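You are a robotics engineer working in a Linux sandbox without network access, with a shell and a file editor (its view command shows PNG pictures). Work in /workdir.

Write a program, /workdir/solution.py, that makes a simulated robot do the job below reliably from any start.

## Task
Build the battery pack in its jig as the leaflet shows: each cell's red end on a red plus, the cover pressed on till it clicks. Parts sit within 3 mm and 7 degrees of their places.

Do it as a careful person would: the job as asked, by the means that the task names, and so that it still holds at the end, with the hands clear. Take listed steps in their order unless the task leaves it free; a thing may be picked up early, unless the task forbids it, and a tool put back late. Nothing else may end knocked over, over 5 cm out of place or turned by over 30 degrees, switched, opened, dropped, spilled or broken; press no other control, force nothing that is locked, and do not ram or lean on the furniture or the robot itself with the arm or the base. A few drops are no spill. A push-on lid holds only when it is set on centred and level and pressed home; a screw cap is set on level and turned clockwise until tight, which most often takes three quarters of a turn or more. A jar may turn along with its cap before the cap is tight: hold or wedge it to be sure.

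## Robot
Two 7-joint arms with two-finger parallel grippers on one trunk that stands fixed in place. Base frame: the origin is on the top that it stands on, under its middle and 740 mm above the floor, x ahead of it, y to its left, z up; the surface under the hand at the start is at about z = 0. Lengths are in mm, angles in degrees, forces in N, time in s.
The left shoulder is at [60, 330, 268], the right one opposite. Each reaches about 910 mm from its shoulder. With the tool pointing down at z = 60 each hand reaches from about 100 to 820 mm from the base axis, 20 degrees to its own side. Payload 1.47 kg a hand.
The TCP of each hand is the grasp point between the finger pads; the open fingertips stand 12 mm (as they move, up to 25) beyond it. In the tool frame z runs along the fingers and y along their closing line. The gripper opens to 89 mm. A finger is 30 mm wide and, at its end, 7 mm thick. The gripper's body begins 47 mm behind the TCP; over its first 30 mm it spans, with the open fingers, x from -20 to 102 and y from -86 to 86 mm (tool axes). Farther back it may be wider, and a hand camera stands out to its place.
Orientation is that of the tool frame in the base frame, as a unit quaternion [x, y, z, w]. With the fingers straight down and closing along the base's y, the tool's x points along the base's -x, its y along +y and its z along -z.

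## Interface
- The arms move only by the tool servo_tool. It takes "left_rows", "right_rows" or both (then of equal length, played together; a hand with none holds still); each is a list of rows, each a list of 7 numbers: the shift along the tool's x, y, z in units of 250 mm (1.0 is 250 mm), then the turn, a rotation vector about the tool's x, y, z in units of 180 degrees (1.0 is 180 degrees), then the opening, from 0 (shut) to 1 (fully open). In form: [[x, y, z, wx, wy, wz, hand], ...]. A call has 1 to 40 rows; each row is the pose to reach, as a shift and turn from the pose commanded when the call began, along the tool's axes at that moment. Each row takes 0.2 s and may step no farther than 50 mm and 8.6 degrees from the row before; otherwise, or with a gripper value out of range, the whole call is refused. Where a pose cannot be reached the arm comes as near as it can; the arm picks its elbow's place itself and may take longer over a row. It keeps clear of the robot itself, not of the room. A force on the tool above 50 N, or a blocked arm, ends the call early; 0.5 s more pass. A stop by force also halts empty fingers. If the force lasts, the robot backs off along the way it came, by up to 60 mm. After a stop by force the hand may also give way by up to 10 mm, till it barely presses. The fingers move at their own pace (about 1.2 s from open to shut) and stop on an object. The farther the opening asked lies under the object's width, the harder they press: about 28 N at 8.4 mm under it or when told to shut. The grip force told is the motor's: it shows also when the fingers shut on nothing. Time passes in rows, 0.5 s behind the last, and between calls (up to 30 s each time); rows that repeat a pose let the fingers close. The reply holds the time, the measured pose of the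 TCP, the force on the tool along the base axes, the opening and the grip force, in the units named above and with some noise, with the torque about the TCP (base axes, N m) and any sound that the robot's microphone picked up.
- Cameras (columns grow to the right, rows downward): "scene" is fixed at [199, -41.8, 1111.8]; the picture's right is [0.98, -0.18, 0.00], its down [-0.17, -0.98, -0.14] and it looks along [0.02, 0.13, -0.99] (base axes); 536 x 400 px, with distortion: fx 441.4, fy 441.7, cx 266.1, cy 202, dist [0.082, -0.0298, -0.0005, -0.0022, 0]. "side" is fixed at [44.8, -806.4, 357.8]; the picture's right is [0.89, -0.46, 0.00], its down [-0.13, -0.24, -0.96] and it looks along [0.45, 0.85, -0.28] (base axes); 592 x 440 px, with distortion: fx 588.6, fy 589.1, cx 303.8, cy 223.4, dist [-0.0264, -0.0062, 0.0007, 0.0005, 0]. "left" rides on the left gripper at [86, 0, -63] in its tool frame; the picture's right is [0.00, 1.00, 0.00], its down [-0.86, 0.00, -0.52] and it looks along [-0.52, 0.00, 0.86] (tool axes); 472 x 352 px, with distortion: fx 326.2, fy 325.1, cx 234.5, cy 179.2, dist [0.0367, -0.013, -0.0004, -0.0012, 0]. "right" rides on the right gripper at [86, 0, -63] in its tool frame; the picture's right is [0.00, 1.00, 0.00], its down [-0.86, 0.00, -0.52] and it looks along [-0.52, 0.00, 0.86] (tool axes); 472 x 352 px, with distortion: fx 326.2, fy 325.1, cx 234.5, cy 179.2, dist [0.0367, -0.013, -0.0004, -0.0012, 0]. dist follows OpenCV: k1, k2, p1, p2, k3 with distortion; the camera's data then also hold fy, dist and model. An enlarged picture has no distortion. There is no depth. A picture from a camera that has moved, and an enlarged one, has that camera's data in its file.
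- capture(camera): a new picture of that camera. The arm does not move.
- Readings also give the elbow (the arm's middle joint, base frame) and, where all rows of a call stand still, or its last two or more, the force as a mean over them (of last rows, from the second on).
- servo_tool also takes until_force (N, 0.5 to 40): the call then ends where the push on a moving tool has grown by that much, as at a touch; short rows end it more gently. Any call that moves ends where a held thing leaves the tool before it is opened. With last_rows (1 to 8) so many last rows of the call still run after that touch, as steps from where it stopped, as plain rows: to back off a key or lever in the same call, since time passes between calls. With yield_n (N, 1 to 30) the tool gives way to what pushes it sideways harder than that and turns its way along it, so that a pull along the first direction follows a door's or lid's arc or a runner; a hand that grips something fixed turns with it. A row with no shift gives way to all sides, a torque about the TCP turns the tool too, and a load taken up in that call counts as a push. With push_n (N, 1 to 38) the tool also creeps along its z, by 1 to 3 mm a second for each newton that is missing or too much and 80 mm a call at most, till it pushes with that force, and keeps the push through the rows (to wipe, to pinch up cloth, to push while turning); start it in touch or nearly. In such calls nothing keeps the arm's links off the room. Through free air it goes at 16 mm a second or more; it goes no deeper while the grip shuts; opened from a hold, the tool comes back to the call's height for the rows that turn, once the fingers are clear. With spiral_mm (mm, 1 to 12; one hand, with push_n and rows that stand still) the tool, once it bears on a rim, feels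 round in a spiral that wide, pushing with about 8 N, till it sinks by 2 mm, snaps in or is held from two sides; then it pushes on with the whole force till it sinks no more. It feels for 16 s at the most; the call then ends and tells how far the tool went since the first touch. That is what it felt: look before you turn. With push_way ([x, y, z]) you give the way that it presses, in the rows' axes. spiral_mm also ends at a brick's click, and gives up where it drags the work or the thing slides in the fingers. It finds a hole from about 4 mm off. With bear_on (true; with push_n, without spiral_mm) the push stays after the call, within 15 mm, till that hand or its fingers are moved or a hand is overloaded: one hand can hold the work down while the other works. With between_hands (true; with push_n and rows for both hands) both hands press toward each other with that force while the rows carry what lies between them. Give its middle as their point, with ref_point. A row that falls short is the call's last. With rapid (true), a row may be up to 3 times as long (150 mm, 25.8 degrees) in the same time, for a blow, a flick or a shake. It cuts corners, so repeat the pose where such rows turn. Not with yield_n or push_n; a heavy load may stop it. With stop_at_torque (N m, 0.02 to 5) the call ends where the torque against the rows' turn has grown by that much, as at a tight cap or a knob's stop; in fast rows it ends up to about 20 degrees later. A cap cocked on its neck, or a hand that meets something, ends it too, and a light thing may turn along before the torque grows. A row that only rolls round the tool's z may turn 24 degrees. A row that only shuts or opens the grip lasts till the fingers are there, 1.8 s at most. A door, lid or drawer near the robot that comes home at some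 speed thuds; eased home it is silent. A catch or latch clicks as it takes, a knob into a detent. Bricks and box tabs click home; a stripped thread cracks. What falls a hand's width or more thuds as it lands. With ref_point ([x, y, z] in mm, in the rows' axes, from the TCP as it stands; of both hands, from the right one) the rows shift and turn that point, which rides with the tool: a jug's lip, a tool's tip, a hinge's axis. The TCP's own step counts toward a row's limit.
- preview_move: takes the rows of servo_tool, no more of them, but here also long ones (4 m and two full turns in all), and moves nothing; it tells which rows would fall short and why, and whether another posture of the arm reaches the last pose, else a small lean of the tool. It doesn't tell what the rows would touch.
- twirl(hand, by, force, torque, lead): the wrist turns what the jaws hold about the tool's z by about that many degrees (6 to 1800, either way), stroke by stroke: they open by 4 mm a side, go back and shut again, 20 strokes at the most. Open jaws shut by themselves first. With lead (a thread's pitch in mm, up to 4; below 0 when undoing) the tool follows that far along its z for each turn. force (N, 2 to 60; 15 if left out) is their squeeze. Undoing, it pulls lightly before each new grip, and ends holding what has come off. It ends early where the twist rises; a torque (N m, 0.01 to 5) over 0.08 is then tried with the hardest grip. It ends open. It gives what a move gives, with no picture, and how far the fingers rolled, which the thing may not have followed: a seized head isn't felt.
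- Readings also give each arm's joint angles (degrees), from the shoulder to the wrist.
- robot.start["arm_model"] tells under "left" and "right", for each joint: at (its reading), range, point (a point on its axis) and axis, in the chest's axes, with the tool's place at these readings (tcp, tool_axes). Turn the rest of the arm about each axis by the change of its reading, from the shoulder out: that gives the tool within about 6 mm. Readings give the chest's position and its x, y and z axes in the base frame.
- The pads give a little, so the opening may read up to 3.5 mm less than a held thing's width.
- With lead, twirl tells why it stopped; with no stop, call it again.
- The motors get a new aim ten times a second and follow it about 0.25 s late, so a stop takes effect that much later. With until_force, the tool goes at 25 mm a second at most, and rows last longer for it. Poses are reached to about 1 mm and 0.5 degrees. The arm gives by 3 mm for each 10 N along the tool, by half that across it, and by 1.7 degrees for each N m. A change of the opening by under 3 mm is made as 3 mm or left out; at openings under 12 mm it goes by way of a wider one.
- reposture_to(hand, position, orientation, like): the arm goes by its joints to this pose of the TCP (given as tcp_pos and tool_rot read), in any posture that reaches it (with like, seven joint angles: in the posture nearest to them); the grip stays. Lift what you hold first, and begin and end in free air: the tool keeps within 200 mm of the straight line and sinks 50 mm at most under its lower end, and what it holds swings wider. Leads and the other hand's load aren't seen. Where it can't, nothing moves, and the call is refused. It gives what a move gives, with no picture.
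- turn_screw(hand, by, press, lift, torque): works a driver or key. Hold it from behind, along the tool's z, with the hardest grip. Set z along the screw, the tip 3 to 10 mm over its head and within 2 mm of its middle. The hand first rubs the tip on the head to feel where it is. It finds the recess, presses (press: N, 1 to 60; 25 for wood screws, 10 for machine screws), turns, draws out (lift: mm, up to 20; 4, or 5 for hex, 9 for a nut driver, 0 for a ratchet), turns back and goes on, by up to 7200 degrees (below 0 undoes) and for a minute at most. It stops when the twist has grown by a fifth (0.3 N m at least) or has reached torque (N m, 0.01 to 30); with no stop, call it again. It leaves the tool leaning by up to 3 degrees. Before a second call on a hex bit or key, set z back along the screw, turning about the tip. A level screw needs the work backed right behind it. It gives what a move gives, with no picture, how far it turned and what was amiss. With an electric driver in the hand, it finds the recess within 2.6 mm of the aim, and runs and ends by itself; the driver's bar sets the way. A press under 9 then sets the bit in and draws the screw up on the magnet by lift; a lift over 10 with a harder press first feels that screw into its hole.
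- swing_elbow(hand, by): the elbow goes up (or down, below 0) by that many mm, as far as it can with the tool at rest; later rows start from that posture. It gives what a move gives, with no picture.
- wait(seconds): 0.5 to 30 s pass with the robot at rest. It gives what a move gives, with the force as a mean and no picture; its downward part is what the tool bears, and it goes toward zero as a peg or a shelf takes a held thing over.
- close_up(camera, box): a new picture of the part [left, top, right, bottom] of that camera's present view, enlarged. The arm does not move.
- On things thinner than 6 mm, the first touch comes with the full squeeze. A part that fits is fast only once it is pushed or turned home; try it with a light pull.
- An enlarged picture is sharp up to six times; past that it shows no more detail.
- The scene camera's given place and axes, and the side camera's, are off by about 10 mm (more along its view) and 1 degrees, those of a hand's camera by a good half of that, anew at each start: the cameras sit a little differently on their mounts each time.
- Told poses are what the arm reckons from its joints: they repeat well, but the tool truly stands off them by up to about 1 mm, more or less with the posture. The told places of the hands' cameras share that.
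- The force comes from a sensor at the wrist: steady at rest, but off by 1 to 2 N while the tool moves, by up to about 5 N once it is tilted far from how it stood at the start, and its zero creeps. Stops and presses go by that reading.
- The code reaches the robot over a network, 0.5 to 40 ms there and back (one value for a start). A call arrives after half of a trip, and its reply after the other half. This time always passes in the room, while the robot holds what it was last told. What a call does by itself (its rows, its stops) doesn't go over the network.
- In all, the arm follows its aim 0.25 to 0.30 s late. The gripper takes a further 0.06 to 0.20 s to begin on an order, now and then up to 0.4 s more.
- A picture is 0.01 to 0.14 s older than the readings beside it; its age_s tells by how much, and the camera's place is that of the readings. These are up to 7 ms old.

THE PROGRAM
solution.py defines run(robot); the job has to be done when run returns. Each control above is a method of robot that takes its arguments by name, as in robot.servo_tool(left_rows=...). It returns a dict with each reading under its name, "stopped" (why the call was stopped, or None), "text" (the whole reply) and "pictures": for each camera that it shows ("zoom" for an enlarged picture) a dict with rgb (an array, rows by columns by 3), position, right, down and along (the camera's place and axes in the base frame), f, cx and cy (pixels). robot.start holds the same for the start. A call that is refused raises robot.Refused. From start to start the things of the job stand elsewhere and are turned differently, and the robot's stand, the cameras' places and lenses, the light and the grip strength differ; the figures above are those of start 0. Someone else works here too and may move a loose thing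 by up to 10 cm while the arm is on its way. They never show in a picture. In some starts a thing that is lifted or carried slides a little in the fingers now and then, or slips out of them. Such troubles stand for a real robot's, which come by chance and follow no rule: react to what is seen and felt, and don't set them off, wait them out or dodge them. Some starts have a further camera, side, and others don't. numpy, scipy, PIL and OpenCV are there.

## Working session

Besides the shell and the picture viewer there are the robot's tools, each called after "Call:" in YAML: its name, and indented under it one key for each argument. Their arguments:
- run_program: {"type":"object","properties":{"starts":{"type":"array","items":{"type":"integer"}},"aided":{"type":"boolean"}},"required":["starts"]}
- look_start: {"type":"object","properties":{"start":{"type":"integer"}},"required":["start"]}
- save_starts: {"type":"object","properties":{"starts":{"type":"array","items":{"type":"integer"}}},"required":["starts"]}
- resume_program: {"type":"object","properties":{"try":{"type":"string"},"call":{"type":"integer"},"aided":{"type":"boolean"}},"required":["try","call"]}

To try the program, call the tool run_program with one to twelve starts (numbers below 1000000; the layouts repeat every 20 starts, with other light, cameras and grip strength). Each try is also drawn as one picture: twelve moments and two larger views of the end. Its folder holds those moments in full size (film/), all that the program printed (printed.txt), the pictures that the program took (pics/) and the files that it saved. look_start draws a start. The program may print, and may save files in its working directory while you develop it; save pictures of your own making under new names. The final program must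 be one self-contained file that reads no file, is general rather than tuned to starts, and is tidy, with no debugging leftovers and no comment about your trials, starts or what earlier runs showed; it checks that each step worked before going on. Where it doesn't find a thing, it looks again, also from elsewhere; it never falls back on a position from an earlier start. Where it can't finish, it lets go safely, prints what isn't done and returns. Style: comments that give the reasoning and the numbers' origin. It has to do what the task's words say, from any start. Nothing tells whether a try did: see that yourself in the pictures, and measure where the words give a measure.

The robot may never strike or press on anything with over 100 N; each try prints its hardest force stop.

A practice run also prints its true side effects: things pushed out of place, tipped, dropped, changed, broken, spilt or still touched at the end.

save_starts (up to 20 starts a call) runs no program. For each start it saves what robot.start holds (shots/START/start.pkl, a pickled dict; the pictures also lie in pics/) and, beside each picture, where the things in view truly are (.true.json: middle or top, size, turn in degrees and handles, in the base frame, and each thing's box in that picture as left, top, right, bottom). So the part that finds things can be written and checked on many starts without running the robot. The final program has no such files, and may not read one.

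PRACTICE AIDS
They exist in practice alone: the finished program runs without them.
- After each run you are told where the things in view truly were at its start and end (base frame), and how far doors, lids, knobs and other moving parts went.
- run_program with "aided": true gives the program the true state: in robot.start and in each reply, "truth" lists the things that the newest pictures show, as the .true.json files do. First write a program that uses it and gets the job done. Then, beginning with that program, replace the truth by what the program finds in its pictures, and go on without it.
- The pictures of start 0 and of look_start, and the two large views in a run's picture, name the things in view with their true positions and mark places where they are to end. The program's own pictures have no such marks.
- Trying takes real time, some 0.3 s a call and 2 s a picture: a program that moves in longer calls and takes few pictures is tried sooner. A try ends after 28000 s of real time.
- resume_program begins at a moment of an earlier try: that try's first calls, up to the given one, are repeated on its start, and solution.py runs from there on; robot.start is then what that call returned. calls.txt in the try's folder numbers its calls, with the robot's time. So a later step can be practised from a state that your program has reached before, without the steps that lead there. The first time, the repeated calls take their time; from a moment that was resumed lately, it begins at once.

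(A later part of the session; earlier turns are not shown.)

```bash
cd /workdir && cat src/10_head.py src/20_arm.py src/30_pictures.py
```

```text
"""Builds the battery pack in its jig, in the leaflet's order.

Three cells, the two cells between them, two contact strips, the circuit board, the
release button, the cover.  The right arm does all of it with its own camera: the bench
stands in a corner, where the left arm has no room for its elbow.

Each part is found by its colour and outline, gripped, measured again in the hand, lowered
under a force limit, and then looked at in its seat from two sides.  A part that slips out
or has been moved is searched for and taken up from where it lies.

Lengths are in mm, angles in degrees, forces in N; a pose is a 4 x 4 matrix.  The sizes and
colours of the parts, the jig and the hand are measured in enlarged pictures, the sizes to
about 0.3 mm.
"""
import functools
import itertools
import math
from collections import namedtuple

import cv2
import numpy as np
from scipy.optimize import least_squares
from scipy.spatial import ConvexHull
from scipy.spatial.transform import Rotation


class Trouble(Exception):
    """A step went wrong, but may be tried again."""


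# ----------------------------------------------------------------------------- geometry

def rot(axis, degrees):
    """Rotation matrix about 'x', 'y' or 'z'."""
    c, s = math.cos(math.radians(degrees)), math.sin(math.radians(degrees))
    return np.array({'x': [[1, 0, 0], [0, c, -s], [0, s, c]],
                     'y': [[c, 0, s], [0, 1, 0], [-s, 0, c]],
                     'z': [[c, -s, 0], [s, c, 0], [0, 0, 1]]}[axis], float)


def pose(place=(0, 0, 0), turn=None):
    matrix = np.eye(4)
    matrix[:3, 3] = place
    if turn is not None:
        matrix[:3, :3] = turn
    return matrix


def inverse(matrix):
    return pose(-matrix[:3, :3].T @ matrix[:3, 3], matrix[:3, :3].T)


def carried(matrix, points):
    return np.asarray(points, float) @ matrix[:3, :3].T + matrix[:3, 3]


def raised(matrix, height):
    return pose((0, 0, height)) @ matrix


def nudge(six):
    """Pose from a shift and a rotation vector."""
    return pose(six[:3], Rotation.from_rotvec(six[3:], degrees=True).as_matrix())


def six_of(matrix):
    return np.r_[matrix[:3, 3], Rotation.from_matrix(matrix[:3, :3]).as_rotvec(degrees=True)]


def apart(first, second):
    """Distance and angle between two poses."""
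    six = six_of(inverse(first) @ second)
    return np.linalg.norm(six[:3]), np.linalg.norm(six[3:])


def bearing(vector):
    return math.degrees(math.atan2(vector[1], vector[0]))


def heading(matrix):
    return bearing(matrix[:, 0])


def slant(matrix):
    """Angle between a pose's z axis and the vertical."""
    return math.degrees(math.acos(min(1.0, abs(matrix[2, 2]))))


def wrap(degrees):
    return (degrees + 180) % 360 - 180


def unit(vector):
    return vector / np.linalg.norm(vector)


def best_first(options):
    """Sorts tuples by the cost that each begins with."""
    return sorted(options, key=lambda option: option[0])


def corners(low, high):
    return np.array(list(itertools.product(*zip(low, high))), float)


def bounds(points):
    return points.min(axis=0), points.max(axis=0)


def downward(yaw, pitch=0.0):
    """Tool turn with the fingers down and the camera looking toward the heading yaw;
    a pitch swings fingers and camera further that way."""
    return rot('z', yaw) @ rot('y', -pitch) @ np.diag([-1.0, 1.0, -1.0])


# ---------------------------------------------------------------------------------- arm

FULL_OPENING = 89.0


def tip_reach(opening):
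    """How far the fingertips stand beyond the TCP.  They swing on links of 55 mm, from the
    stated 12 mm when open to the stated 25 mm with the links parallel to the tool."""
    return 25.2 - 55 + math.sqrt(55 ** 2 - ((opening - 18) / 2) ** 2)


def finger_boxes(opening):
    """Pads, their backing bars and the links, as (low, high) in the tool frame."""
    tip, half = tip_reach(opening), opening / 2
    boxes = []
    for x, inner, outer, back, front in ((16, 0, 6.2, 40, 0), (8, 6, 12.5, 40, 7), (14, 2, 20, 60, 36)):
        boxes.append(((-x, half + inner, tip - back), (x, half + outer, tip - front)))
        boxes.append(((-x, -half - outer, tip - back), (x, -half - inner, tip - front)))
    return boxes


def hand_boxes(opening):
    """The gripper with its camera and the wrist, as (low, high) in the tool frame."""
    half = opening / 2
    return finger_boxes(opening) + [
        ((-10, -half - 42, -77), (10, half + 42, -50)),    # outer links
        ((-22, -50, -150), (22, 50, -47)),                 # body
        ((20, -22, -125), (102, 22, -47)),                 # camera
        ((-60, -16, -125), (-20, 16, -85)),                # the far end of its bracket
        ((-45, -45, -270), (45, 45, -150))]                # wrist


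class Kinematics:
    """Closed form for this arm: three joints meet in the shoulder, two in the wrist, and
    the last axis stands beside the wrist.  The link sizes come from the robot's model."""

    def __init__(self, start, side):
        model = start['arm_model'][side]
        chest = pose(start['chest position'], np.array(start['chest axes']).T)
        moved, points, axes = chest, [], []
        for angle, point, axis in zip(model['at'], model['point'], model['axis']):
            points.append(carried(moved, point))
            axes.append(moved[:3, :3] @ axis)
            to_zero = nudge(np.r_[0, 0, 0, -angle * unit(np.array(axis))])
            moved = moved @ pose(point) @ to_zero @ inverse(pose(point))
        self.shoulder = points[0]
        self.upper, self.fore = points[3] - points[0], points[4] - points[3]
        self.hand = carried(moved, model['tcp']) - points[4]
        self.signs = np.array([np.sign(axis[2 - k % 2]) for k, axis in enumerate(axes)])
        self.limits = np.array(model['range'])
        self.tool = np.diag([-1.0, -1.0, 1.0])      # the tool's axes with all joints at zero

    def forward(self, joints):
        """Tool pose, elbow and wrist."""
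        q = joints * self.signs
        turn = rot('z', q[0]) @ rot('y', q[1]) @ rot('z', q[2])
        elbow = self.shoulder + turn @ self.upper
        turn = turn @ rot('y', q[3])
        wrist = elbow + turn @ self.fore
        turn = turn @ rot('z', q[4]) @ rot('y', q[5])
        return pose(wrist + turn @ self.hand, turn @ rot('z', q[6]) @ self.tool), elbow, wrist

    def postures(self, tool):
        """Joint angles that reach a tool pose, for every 4 degrees of the last joint."""
        def frame(first, second):
            normal = unit(np.cross(first, second))
            return np.c_[unit(first), normal, np.cross(unit(first), normal)]

        def angle(sine, cosine):
            return math.degrees(math.atan2(sine, cosine))

        a, b = np.linalg.norm(self.upper), np.linalg.norm(self.fore)
        straight = angle(*self.upper[::2]) - angle(*self.fore[::2])
        outward = self.tool.T @ tool[:3, :3].T @ np.r_[tool[:2, 3] - self.shoulder[:2], 0]
        flat = -angle(outward[1], outward[0])      # puts the whole arm into one upright plane
        found = []
        for q7 in np.arange(flat % 4 - 176, 176, 4):
            wrist_turn = tool[:3, :3] @ self.tool @ rot('z', -q7)
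            span = tool[:3, 3] - wrist_turn @ self.hand - self.shoulder
            bend = (span @ span - a * a - b * b) / (2 * a * b)
            if abs(bend) > 1:
                continue
            q4 = straight + math.degrees(math.acos(bend))
            own_span, own_axis = self.upper + rot('y', q4) @ self.fore, rot('y', q4)[:, 2]
            # The forearm's axis lies on a cone about the span, and square to joint 6.
            along, hinge = unit(span), wrist_turn[:, 1]
            cone = own_axis @ unit(own_span)
            across = hinge - (hinge @ along) * along
            share = -cone * (hinge @ along) / (math.sqrt(1 - cone ** 2) * np.linalg.norm(across) + 1e-9)
            if abs(share) > 1:
                continue
            for sign in (1, -1):
                aside = share * unit(across) + sign * math.sqrt(1 - share ** 2) * np.cross(along, unit(across))
                turn = frame(along, aside) @ frame(own_span, own_axis).T
                rest = (turn @ rot('y', q4)).T @ wrist_turn
                q5, q6 = angle(-rest[0, 1], rest[1, 1]), angle(-rest[2, 0], rest[2, 2])
                q1, q3 = angle(turn[1, 2], turn[0, 2]), angle(turn[2, 1], -turn[2, 0])
                q2 = angle(math.hypot(turn[0, 2], turn[1, 2]), turn[2, 2])
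                for shoulder in ((q1, q2, q3), (wrap(q1 + 180), -q2, wrap(q3 + 180))):
                    joints = np.array([*shoulder, q4, q5, q6, q7]) * self.signs
                    if self.margins(joints).min() > 2:
                        found.append(joints)
        return found

    def margins(self, joints):
        return np.minimum(joints - self.limits[:, 0], self.limits[:, 1] - joints)


class Arm:
    """One arm: keeps the commanded pose, from which the rows of a call are counted."""

    def __init__(self, robot, side):
        self.robot, self.side = robot, side
        self.kinematics = Kinematics(robot.start, side)
        self.held_width, self.clicked = None, False
        self.read(robot.start)
        self.aim, self.aim_opening = self.tool, FULL_OPENING

    def read(self, reply):
        side = self.side
        self.reply = reply
        self.tool = pose(reply[side + '_tcp_pos'], Rotation.from_quat(reply[side + '_tool_rot']).as_matrix())
        self.joints = np.array(reply[side + '_joint angles'], float)
        self.force = np.array(reply[side + '_force'], float)
        self.opening = float(reply[side + '_gripper_width'])
        self.clicked |= any(sound in str(reply.get('heard')) for sound in ('snap', 'click'))

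    def row(self, goal):
        six = six_of(inverse(self.aim) @ goal) / (250, 250, 250, 180, 180, 180)
        return [*six.tolist(), self.aim_opening / FULL_OPENING]

    def rows_to(self, goal, step):
        six = six_of(inverse(self.aim) @ goal)
        count = math.ceil(max(1, np.linalg.norm(six[:3]) / step, np.linalg.norm(six[3:]) / 8))      # 8.6 are allowed
        return [self.row(self.aim @ nudge(six * k / count)) for k in range(1, count + 1)]

    def servo(self, rows, **options):
        self.read(self.robot.servo_tool(**{self.side + '_rows': rows}, **options))
        self.check_load()

    def check_load(self):
        """Fingers that shut on by themselves have lost what they held; the thinnest part has 2.4 mm."""
        if self.held_width and (self.opening < self.held_width - 1.6 or 'left the tool' in self.reply['text']):
            self.aim, self.held_width = self.tool, None
            raise Trouble('it slipped out of the fingers')

    def line(self, goal, step=30.0, until=None):
        """Straight move, step mm a row; until is the push that ends it.  True on arrival."""
        origin = self.aim
        step = max(step, apart(origin, goal)[0] / 39)      # a call has 40 rows at most
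        self.servo(self.rows_to(goal, step), **({'until_force': until} if until else {}))
        distance, angle = apart(self.tool, goal)
        stopped = self.reply['stopped'] or ''
        if not stopped and distance < 3 and angle < 2:      # thrice the arm's stated scatter
            self.aim = goal
            return True
        self.aim = self.tool
        if "on the row's line" in stopped:      # the robot's own aim stays on that line
            way = six_of(inverse(origin) @ goal)
            got = six_of(inverse(origin) @ self.tool)[:3] @ way[:3] / max(way[:3] @ way[:3], 1e-6)
            self.aim = origin @ nudge(way * got)
        return False

    def can_reach(self, goal):
        """Asks the robot whether a straight move would be cut short by a limit or its own body."""
        reply = self.robot.preview_move(**{self.side + '_rows': self.rows_to(goal, 20)})
        return 'would fall short' not in reply['text']

    def set_opening(self, opening):
        self.aim_opening, self.held_width = float(np.clip(opening, 0, FULL_OPENING)), None
        self.servo([self.row(self.aim)])

    def jump(self, joints):
        """Moves along the straight line in joint space.  False if the robot refuses."""
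        goal = self.kinematics.forward(joints)[0]
        try:
            self.read(self.robot.reposture_to(
                hand=self.side, position=goal[:3, 3].tolist(), like=joints.tolist(),
                orientation=Rotation.from_matrix(goal[:3, :3]).as_quat().tolist()))
        except self.robot.Refused:
            return False
        self.aim = goal
        self.check_load()
        if self.reply['stopped']:
            self.aim = self.tool
            raise Trouble('the move was stopped: ' + self.reply['stopped'])
        return True

    def glide(self, joints):
        """The same way at 75 mm/s, so that a load which slips out is not flung.  False if it falls short."""
        def tools(count):
            return [self.kinematics.forward(q)[0] for q in np.linspace(self.joints, joints, count + 1)]

        strides = np.array([apart(*pair) for pair in itertools.pairwise(tools(20))]).max(axis=0) * 20
        path = tools(math.ceil(max(strides / (15, 7))) + 1)[1:]
        for first in range(0, len(path), 24):      # under half a turn a call
            self.servo([self.row(tool) for tool in path[first:first + 24]])
            self.aim = path[first:first + 24][-1]
            if self.reply['stopped']:
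                self.aim = self.tool
                raise Trouble('the move was stopped: ' + self.reply['stopped'])
            if apart(self.tool, self.aim)[0] > 5:
                self.aim = self.tool
                return False
        return True

    def rest(self, seconds=0.5):
        self.read(self.robot.wait(seconds=seconds))
        self.check_load()



# ----------------------------------------------------------------------------- pictures

def ramp(value, low, high):
    return np.clip((value - low) / (high - low), 0, 1)


# Colours go by the shares of red, green and blue after balancing on the leaflet's paper,
# so shade does not matter, and by light: brightness as a multiple of the bench's.
# Each ramp lies midway between the thing and its neighbours:
#   bench .285 .33 .385    wood  .42 .34 .24    strip .46 .40 .14, in glare .40 .37 .23
#   cell  .23  .48 .29     board .26 .43 .31    cover .23 .38 .39, in glare .30 .35 .35
#   red   .60  .21 .19
COLOURS = {
    'red': lambda r, g, b, light: ramp(r - g, .13, .27),
    'green': lambda r, g, b, light: np.minimum(ramp(g - b, .0, .06), ramp(g - r, .0, .10)),
    'teal': lambda r, g, b, light: np.minimum.reduce(
        [ramp(g, .336, .348), ramp(b - r, .0, .04), ramp(b - g, -.06, -.03)]),
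    'yellow': lambda r, g, b, light: np.minimum.reduce(
        [ramp(g - b, .11, .15), ramp((g - b) / np.maximum(r - b, .01), .63, .73), ramp(r - g, -.08, -.02)]),
    'wood': lambda r, g, b, light: np.minimum(ramp(r - b, .06, .12), ramp(r - g, .2, .15)),
    'bench': lambda r, g, b, light: np.minimum(ramp(b - r, .04, .06), ramp(g, .35, .34)),
    'white': lambda r, g, b, light: np.minimum.reduce(
        [ramp(light, 1.1, 1.4), ramp(r - g, -.035, -.02), ramp(r - b, .12, .09)]),
    'dark': lambda r, g, b, light: ramp(light, .65, .4),
}


class View:
    """A picture of the hand camera, with the tool pose and the opening it was taken at."""

    def __init__(self, picture, eye):
        self.eye, self.rgb = eye, picture['rgb']
        self.tool, self.opening = eye.arm.tool, eye.arm.opening
        self.lens = np.array([[picture['f'], 0, picture['cx']],
                              [0, picture.get('fy', picture['f']), picture['cy']], [0, 0, 1]], float)
        self.distortion = np.array(picture.get('dist', np.zeros(5)), float)
        self.size = np.array(self.rgb.shape[1::-1])
        self.colours, self.layers = {}, {}

    @property
    def camera(self):
        return self.tool @ self.eye.mount

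    def project(self, points):
        seen = carried(inverse(self.camera), points)
        x, y = (seen[:, :2] / np.maximum(seen[:, 2:], 1)).T
        k1, k2, p1, p2, _ = self.distortion
        square = np.minimum(x * x + y * y, 1.2)      # the lens model holds only within the picture
        swell = 1 + k1 * square + k2 * square ** 2
        bent = np.c_[x * swell + 2 * p1 * x * y + p2 * (square + 2 * x * x),
                     y * swell + 2 * p2 * x * y + p1 * (square + 2 * y * y)]
        return bent * self.lens.diagonal()[:2] + self.lens[:2, 2]

    def at_height(self, pixels, height):
        """Where the rays through these pixels meet a level plane."""
        flat = cv2.undistortPoints(np.array(pixels, float).reshape(-1, 1, 2), self.lens, self.distortion)[:, 0]
        camera = self.camera
        rays = np.c_[flat, np.ones(len(flat))] @ camera[:3, :3].T
        return camera[:3, 3] + rays * (height - camera[2, 3]) / rays[:, 2:]

    def scale(self, points):
        """Pixels to the millimetre at these points."""
        return self.lens[0, 0] / np.maximum(carried(inverse(self.camera), points)[:, 2], 1)

    def shows(self, points, margin=3):
        """Which points lie in the picture and not behind a finger."""
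        pixels = self.project(points)
        shown = ((pixels > margin) & (pixels < self.size - 1 - margin)).all(axis=1)
        origin = self.eye.mount[:3, 3]
        rays = carried(inverse(self.tool), points) - origin + 1e-9
        for box in finger_boxes(self.opening - .5):
            hits = (np.array(box)[:, None] - origin) / rays
            enter, leave = hits.min(axis=0).max(axis=1), hits.max(axis=0).min(axis=1)
            shown &= (enter > leave) | (enter > 1)
        return shown

    def colour(self, names):
        """How much each pixel looks like one of the named colours, from 0 to 1."""
        if names not in self.colours:
            rgb = cv2.GaussianBlur(self.rgb.astype(np.float32), (0, 0), 0.7) * self.eye.gains
            rgb = np.minimum(rgb, 255 * self.eye.gains.min())      # what is overexposed stays white
            total = rgb.sum(axis=2) + 15      # pulls the noisy hue of near black toward grey
            shares = (rgb.transpose(2, 0, 1) + 5) / total
            bench = total[COLOURS['bench'](*shares, 1) > .5]
            level = np.median(bench) if bench.size > total.size / 20 else 300      # usual exposure
            scores = [COLOURS[name](*shares, total / level) for name in names.split()]
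            self.colours[names] = np.minimum(sum(scores), 1).astype(np.float32)
        return self.colours[names]

    def sample(self, image, pixels):
        pixels = np.atleast_3d(np.asarray(pixels, np.float32).T).T
        return cv2.remap(image, pixels[..., 0], pixels[..., 1], cv2.INTER_LINEAR, borderMode=cv2.BORDER_REPLICATE)

    def drawn(self, solids):
        """Mask of convex solids given by their corners in the base frame."""
        mask = np.zeros(self.size[::-1], np.uint8)
        for solid in solids:
            hull = cv2.convexHull(np.int32(np.clip(self.project(solid), -3000, 3000) * 16))
            cv2.fillConvexPoly(mask, hull, 1, shift=4)
        return mask > 0

    def hidden(self):
        """Mask of the fingers and of the leaflets, whose pictures show the parts too."""
        ahead = [wedge[carried(inverse(self.camera), wedge)[:, 2] > 30] for wedge in self.eye.leaflets]
        fingers = [carried(self.tool, corners(*box)) for box in finger_boxes(self.opening)]
        return self.drawn(fingers + [points for points in ahead if len(points)])

    def blobs(self, mask, height):
        """The patches of a mask: each with its middle on a level plane and its area in mm2."""
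        _, labels, stats, middles = cv2.connectedComponentsWithStats(mask.astype(np.uint8))
        for label in np.flatnonzero(stats[1:, cv2.CC_STAT_AREA] >= 12) + 1:
            middle = self.at_height(middles[label], height)
            yield labels == label, middle[0], stats[label, cv2.CC_STAT_AREA] / self.scale(middle)[0] ** 2


class Eye:
    """The hand camera: its true place on the tool and its colour balance."""

    def __init__(self, robot, arm):
        self.robot, self.arm = robot, arm
        picture = robot.start['pictures'][arm.side]
        axes = Rotation.from_matrix(np.array([picture[name] for name in ('right', 'down', 'along')]).T)
        self.told_mount = inverse(arm.tool) @ pose(picture['position'], axes.as_matrix())
        self.mount, self.gains = self.told_mount, np.ones(3, np.float32)
        self.leaflets = []          # as clouds of points
        self.jig = None, 0.0        # the shell's rim, and the height to which it is filled
        self.packed = []            # the parts that are in, each with its pose
        self.whole = View(picture, self)

    def look(self, points=None, margin=8):
        """A picture, enlarged on these points and a margin in mm if they are given."""
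        self.arm.rest()      # a picture lags the readings, so the arm has to stand
        if points is None:
            picture = self.robot.capture(camera=self.arm.side)['pictures'][self.arm.side]
        else:
            self.whole.tool = self.arm.tool
            pixels, size = self.whole.project(points), self.whole.size
            rim = margin * self.whole.scale(points).max()
            low, high = np.clip([pixels.min(axis=0) - rim, pixels.max(axis=0) + rim], 0, size)
            half = size / 2 * max(((high - low) / size).max(), 1 / 6)      # sharp up to six times
            middle = np.clip((low + high) / 2, half, size - half)
            box = [int(edge) for edge in np.r_[middle - half, middle + half]]
            picture = self.robot.close_up(camera=self.arm.side, box=box)['pictures']['zoom']
        return View(picture, self)

    def balance(self, views):
        """The brightest fiftieth of the bench's pictures is the leaflet's white paper."""
        pixels = np.vstack([view.rgb.reshape(-1, 3) for view in views])
        pixels = pixels[pixels.max(axis=1) < 250]
        darkest = pixels.min(axis=1)
        white = np.median(pixels[darkest >= np.percentile(darkest, 98)], axis=0)
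        self.gains = np.float32(white.mean() / white)
```

```bash
cd /workdir && cat src/70_grips.py src/80_bench.py
```

```text
# ------------------------------------------------------------------------ grips and steps

# What a grip is good for: putting the part in, putting it down the usual way up for a grip
# that does, or merely shifting it to where it can be stood up.
SEAT, STAND, SHIFT = range(3)
STEEPEST = -.45      # the tool's z has to point down this much: at a lean of 63 degrees the hand meets the bench

# The tool pose is in the part's frame; where the fingers are obstructed, it may be up to play higher.
Grip = namedtuple('Grip', 'use width tool play cost')


def usual(width, tips, yaws, play, cost=0, leans=(0,)):
    """Grips from above, with the point between the fingertips given in the part's frame."""
    return [Grip(SEAT, width, pose(tips, downward(yaw, lean)) @ pose((0, 0, -tip_reach(width))), play, cost + abs(lean))
            for yaw in yaws for lean in leans]


ALONG, ACROSS = (0, 180), (90, -90)      # headings at which the pads close along a part's y and x
GRIPS = {
    CELL: usual(65, (0, 0, -1), ALONG, 7, leans=(0, -20, 20, -40))       # by the ends: its neighbours leave no room;
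    + usual(65, (9, 0, -1), ALONG, 7, 30) + usual(65, (-9, 0, -1), ALONG, 7, 30),      # off centre where one touches it
    STRIP: usual(2.4, (0, 0, 20.5), ALONG, 3),                           # by the tab
    BOARD: usual(34, (23.5, 0, 5), ALONG, 3) + usual(30, (23.5, 0, 5), ACROSS, 3, 20),      # by the connector
    BUTTON: usual(12, (0, 0, 30), ACROSS, 6) + usual(26, (0, 0, 30), ALONG, 6, 40),
    COVER: usual(46.4, (0, 0, 32), ALONG, 3),                            # by the rail
}

# Opposite faces by which a part can be taken however it lies: their distance, the part's axis
# across them, and the middle and half sizes of the patch midway between them.
PINCHES = {
    CELL: [(65, 1, (0, 0, 0), (6, 0, 6))] + [(18.6, 0, (0, y, -1.5), (0, 14, 1.5)) for y in (0, -16, 16)],
    STRIP: [(2.4, 1, (0, 0, 26), (13, 0, 6)), (26, 0, (0, 0, 27), (0, 1.2, 5)), (32, 2, (0, 0, 16), (12, 1.2, 0))]
    + [(2.4, 1, (x, 0, 13), (15, 0, 6)) for x in (-33, 33)] + [(19, 2, (x, 0, 9.5), (18, 1.2, 0)) for x in (-33, 33)],
    BOARD: [(34, 1, (23.5, 0, 9), (15, 0, 4)), (30, 0, (23.5, 0, 9), (0, 17, 4))]
    + [(56, 1, (x, 0, 1), (20, 0, 1)) for x in (-30, 0)],
    BUTTON: [(12, 0, (0, 0, z), (0, 13, 9)) for z in (33, 20)] + [(26, 1, (0, 0, z), (6, 0, 9)) for z in (33, 20)]
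    + [(46, 2, (0, 0, 23), (3, 10, 0))],
    COVER: [(46.4, 1, (x, 0, 38), (18, 0, 4)) for x in (0, -22, 36)],
}


def withdrawn(tool, way):
    """A tool pose that far up, as steeply as the faces of the pads allow."""
    return pose(way * unit(np.array([0, 0, 1]) - tool[2, 1] * tool[:3, 1])) @ tool


def spare_grips(part, place):
    """Grips for a part that lies badly: at any lean, and with the pads' corners too, which reach
    the edges of a strip that lies flat.  The play leaves 4 mm2 of each face between the pads;
    the more there is and the nearer to the part's middle, the less it will swivel."""
    for width, axis, middle, half in PINCHES[part]:
        closing, tip = place[:3, axis], tip_reach(width)
        if abs(closing[2]) > .75:
            continue
        face = carried(place, lattice(np.subtract(middle, half), np.add(middle, half), .7))
        down = unit(closing * closing[2] - (0, 0, 1))
        for side, lean, offset in itertools.product((closing, -closing), (0, -15, 15, -30, 30, -45, -60), (0, -12, 12)):
            turn = np.c_[np.cross(side, down), side, down] @ rot('y', -lean)
            tool = pose(carried(place, middle), turn) @ pose((offset, 0, 6 - tip))
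            x, _, z = carried(inverse(tool), face).T
            # How far the hand may be withdrawn before each point leaves the pads, by their end or their side.
            way = -turn.T @ down
            play = np.minimum((tip - z) / -way[2], (15 + x * np.sign(way[0])) / (abs(way[0]) + 1e-9))
            # Eight points make 4 mm2; the pads' boxes are 1 mm wider than the pads.
            play = np.sort(np.where(abs(x) < 15, play, 0))[-8] - .5 + abs(way[0])
            own = inverse(place) @ tool
            lever = np.linalg.norm(np.delete(middle - part.middle, axis))
            yield Grip(STAND if own[2, 2] < STEEPEST else SHIFT, width, own, play, abs(lean) + abs(offset) + lever / 2)


def around(cloud, place):
    """The points that a hand working at this place might meet, beside it or above."""
    return cloud[np.linalg.norm(cloud - place[:3, 3], axis=1) < np.where(cloud[:, 2] < 60, 200, 380)]


def least_lift(cloud, tool, boxes):
    """How far a hand has to be withdrawn from a pose so that, coming from 60 mm above it, it
    meets neither these points nor the bench."""
    way = (withdrawn(tool, 1) - tool)[:3, 3]
    points, lift = carried(inverse(tool), cloud), -lowest(tool, boxes) / way[2]
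    for low, high in boxes:
        level = points[(points[:, 1] > low[1]) & (points[:, 1] < high[1])]      # the way is square to the tool's y
        hits = (level - np.array([[low], [high]])) / (way @ tool[:3, :3] + 1e-9)
        enter, leave = hits.min(axis=0).max(axis=1), hits.max(axis=0).min(axis=1)
        lift = max(lift, leave[(enter < leave) & (enter < 60)].max(initial=0))
    return lift


# How a part goes in: from how high it starts, under which height it is surely within its
# guides, and the spacing along and across the shell at which a missed seat is felt for.
Entry = namedtuple('Entry', 'lead inside spacing')
ENTRIES = {CELL: Entry(22, 3, (3, .9)), STRIP: Entry(22, 7.5, (2.5, .9)), BOARD: Entry(16, 3, (1.1, 1.1)),
           BUTTON: Entry(26, 10, (1.2, 1.2)), COVER: Entry(42, 5, (1.5, 1.5))}
SEARCH = [(0, 0), (0, 1), (0, -1), (1, 0), (-1, 0), (1, 1), (-1, -1), (1, -1), (-1, 1),
          (2, 0), (-2, 0), (0, 2), (0, -2)]

# A step's seat is in the shell's frame; filled is the height up to which the pack hides it.
Step = namedtuple('Step', 'name part seat filled')


def cell_step(bay):
    turn = rot('z', 180 * (bay % 2))      # a cell's y points to its red end
    return Step(f'the cell in bay {bay + 1}', CELL, pose((BAYS[bay], 0, FLOOR + 9.3), turn), 19.5)


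# The leaflet's panels 2 to 7; within a panel the order is free.
PANELS = [[cell_step(bay) for bay in (0, 2, 4)],
          [cell_step(bay) for bay in (1, 3)],
          [Step(f'the {side} contact strip', STRIP, pose((BAYS[2], y, FLOOR)), 27)
           for side, y in (('far', 36.4), ('near', -36.4))],
          [Step('the circuit board', BOARD, pose((BAYS[2], 0, 30.5)), 27)],
          [Step('the release button', BUTTON, pose((-61, 0, FLOOR)), 32.5)],
          [Step('the cover', COVER, pose((0, 0, 18)), 0)]]


# ------------------------------------------------------------------------------ looking

# x, y and pitch of the tool for pictures of the whole bench, from above the leaflet's top.
VIEWPOINTS = [(270, -350, -25), (330, -350, 10), (270, -110, -25), (300, 0, 15), (270, 150, -25)]
VIEW_HEIGHT = 380

# Heading, height and sideways shift of the tool for pictures of the shell.  Turning about the
# shell cannot tell a turned shell from a turned camera; the shifted pairs do.
FAR_STATIONS = [(90, 290, 0), (0, 190, 0), (-90, 190, 0), (180, 240, 0)]
NEAR_STATIONS = [(180, 75, 0), (90, 75, 0), (90, 130, 60), (90, 130, -60),
                 (0, 130, 50), (0, 130, -50), (0, 75, 0), (-90, 75, 0)]

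Sighting = namedtuple('Sighting', 'score part place')


class Bench:
    """What the pictures have shown: the shell, the parts in it and those that lie about."""

    def __init__(self, arm, eye, room):
        self.arm, self.eye, self.room = arm, eye, room
        self.shell = None
        self.loose = []
        self.holders = []      # points of the rack and the stand
        self.balked = []       # poses from which a part could not be taken

    def overviews(self, yaw):
        self.arm.set_opening(FULL_OPENING)
        points = VIEWPOINTS if self.arm.tool[1, 3] < -100 else VIEWPOINTS[::-1]
        return [self.eye.look() for x, y, pitch in points
                if self.room.travel(pose((x, y, VIEW_HEIGHT), downward(yaw, pitch)))]

    def survey(self, yaw):
        """Finds the leaflet, the shell and the parts."""
        self.arm.line(raised(self.arm.aim, VIEW_HEIGHT - self.arm.aim[2, 3]))
        views = self.overviews(yaw)
        shells = []
        if views:
            self.eye.balance(views)
            self.room.map_ground(views)
            shells = [shell for view in views if (shell := find_shell(view)) is not None]
        if not shells:
            raise Trouble('the shell was not found')
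        self.measure_jig(shells[0])
        self.eye.leaflets = self.room.map_ground(views)      # again, now that the camera is known
        self.note(views)
        self.holders = [carried(raised(place, -place[2, 3]), HOLDERS[part]) for score, part, place in self.loose
                        if part in HOLDERS and score > .42 and slant(place) < 5]

    def measure_jig(self, shell):
        """Pictures from afar settle the camera's tilt; those from nearby, taken once that is known,
        settle where the parts have to go."""
        views = []
        for stations in (FAR_STATIONS, NEAR_STATIONS):
            for yaw, height, aside in stations:
                over = shell @ pose((BAYS[2], 0, height), downward(yaw))
                back = .4 * (height - 75)      # the camera looks aslant
                if self.room.travel(over @ pose((back, aside, 0))):
                    views.append(self.eye.look(carried(shell, MARKS), 32))
            shell, scatter = calibrate(self.eye, views, shell)
        if scatter > 1:      # more than the arm's stated error accounts for
            raise Trouble('the pictures of the shell disagree')
        self.shell = shell
        dbg('shell', self.shell[:2, 3], heading(self.shell), scatter)

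    def is_packed(self, part, place):
        """Whether about half of a part's bulk would lie where a packed one of its kind is."""
        overlaps = (carried(inverse(seat) @ place, part.bulk) for kind, seat in self.eye.packed if kind is part)
        return any(((points > part.low - 4) & (points < part.high + 4)).all(axis=1).mean() > .45 for points in overlaps)

    def on_pack(self, part, place):
        """Whether any of a part lies over the shell."""
        return (abs(carried(inverse(self.shell) @ place, part.bulk)[:, :2]) < (78, 45)).all(axis=1).any()

    def note(self, views):
        """Lists the loose parts.  Of two sightings in one place the better stands, and neither
        a cell's red end nor a red square of the shell is taken for the button."""
        kinds = [step.part for panel in PANELS for step in panel]
        seen = [Sighting(score, part, place) for part in GRIPS
                if kinds.count(part) > sum(kind is part for kind, _ in self.eye.packed)
                for view in views for score, place in sightings(part, view)
                if score > .33 and not self.is_packed(part, place)]
        rim, self.loose = carried(self.shell, RIM), []
        for new in sorted(seen, key=lambda entry: (entry.part is BUTTON, -entry.score)):
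            rivals = [(carried(old.place, old.part.box), 3 if old.part is new.part else 15) for old in self.loose
                      if old.part is new.part or (old.part, new.part) == (CELL, BUTTON)]
            if new.part is BUTTON and len(self.eye.packed) < kinds.index(BUTTON):
                rivals.append((rim, 0))
            if not any(covers(box, carried(new.place, new.part.middle), margin) for box, margin in rivals):
                self.loose.append(new)
        dbg('loose', brief(self.loose))

    def search(self, yaw):
        """Looks over the whole bench again, and closely into the jig."""
        views = self.overviews(yaw)
        if self.room.travel(pose(self.shell[:3, 3], downward(yaw, -25)) @ pose((0, 0, -200))):
            views.append(self.eye.look())
        self.note(views)

    def forget(self, part, place):
        own = carried(place, part.box)
        self.loose = [entry for entry in self.loose
                      if entry.part is not part or not covers(own, carried(entry.place, part.middle), 3)]

    def failures(self, part, place):
        """How often a part could not be taken from here."""
        middle = carried(place, part.middle)
        return sum(np.linalg.norm(carried(other, part.middle) - middle) < 15 for other in self.balked)

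    def find(self, part):
        """The pose of the loose part to take next: one that lies in the jig, since it is in the way,
        or else the nearest of those that have failed least often."""
        def order(place):
            middle = carried(place, part.middle)
            return (not covers(carried(self.shell, RIM), middle), self.failures(part, place),
                    np.linalg.norm(middle - self.shell[:3, 3]))

        for guess in sorted((entry.place for entry in self.loose if entry.part is part), key=order):
            try:
                return self.locate(part, guess)
            except Trouble as trouble:
                dbg('NOT THERE', trouble)
                self.balked.append(guess)
                self.forget(part, guess)
        raise Trouble(f'no loose {part.name} was seen')

    def lookouts(self, part, place):
        """Takes the camera to two poses that show a place aslant.  As seen along the part's
        length they lie 25 degrees apart or more, so that its long edges give its height."""
        middle, options = carried(place, part.middle), []
        length = place[:3, part.long_axis] * (part is not BUTTON)
        target = carried(self.eye.mount, (0, -12, 225))      # off the fingers, and the cover fits in
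        yaw = bearing(length) if length.any() else heading(self.shell)
        yaw += (0, 20, -20)[self.failures(part, place) % 3]      # where it has failed, from other sides
        for turn, pitch in itertools.product((45, 135, 225, 315), (0, -30, 20)):
            tool = pose(middle, downward(yaw + turn, pitch)) @ pose(-target)
            room = gap(self.room.tall, tool, hand_boxes(FULL_OPENING))
            options += [(cost + abs(pitch) + 3 * max(0, 40 - room), tool)
                        for cost, _ in self.room.postures(tool)[:1] if room > 10]
        rays = []
        for _, tool in best_first(options):
            ray = (tool @ self.eye.mount)[:3, 2]
            ray = unit(ray - (ray @ length) * length)
            if len(rays) < 2 and all(ray @ other < .91 for other in rays) and self.room.travel(tool):
                rays.append(ray)
                yield

    def recognise(self, part, views, guess):
        """The score and pose of the loose part that close pictures show at or near a guess.  Where
        the guess does not suit them well, all that they show of that kind is tried in every tilt."""
        def tried(guesses, thorough):
            if part is BUTTON:      # only a chamfer tells which end of a fallen button is its top
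                end_for_end = pose(part.middle, rot('x', 180)) @ pose(-part.middle)
                guesses = guesses + [place @ end_for_end for place in guesses if slant(place) > 45]
            results = [settle(part, views, place, thorough) for place in guesses]
            return [(score - distance(place) / 400, place) for score, place in results
                    if not self.is_packed(part, place)]

        def distance(place):
            return np.linalg.norm(carried(place, part.middle) - carried(guess, part.middle))

        seen = [place for score, place in sightings(part, views[0]) if score > .25]
        near = [place for place in seen if distance(place) < 16 and not alike(part, place, guess, 2, 4)]
        results = tried([guess] + near, False)
        if max((score for score, _ in results), default=0) < .65:
            seen += [place for view in views[1:] for score, place in sightings(part, view) if score > .25]
            results += tried([guess] + sorted(seen, key=distance)[:6], True)
        return max(results, key=lambda entry: entry[0], default=(0, guess))

    def locate(self, part, guess):
        """The pose of the part that lies at or near a guess, from two close pictures."""
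        self.arm.set_opening(FULL_OPENING)
        views = [self.eye.look(carried(guess, part.box), 30) for _ in self.lookouts(part, guess)]
        if not views:
            raise Trouble(f'the camera cannot get near the {part.name}')
        score, place = self.recognise(part, views, guess)
        for view in views:
            show(part, place, view, 'locate', score, guess=guess)
        if score < .28:
            raise Trouble(f'the {part.name} is not where it was expected')
        self.forget(part, place)
        self.loose.insert(0, Sighting(score, part, place))
        return place

    def clutter(self, part, place):
        """Points of all that is on the bench, except the part at this place."""
        own = carried(place, part.box)
        others = [(kind, spot) for score, kind, spot in self.loose
                  if score > .42 and not (kind is part and covers(own, carried(spot, part.middle), 3))]
        return np.vstack([self.room.tall, carried(self.shell, SHELL_BULK), *self.holders]
                         + [carried(spot, kind.bulk) for kind, spot in others + self.eye.packed])
```

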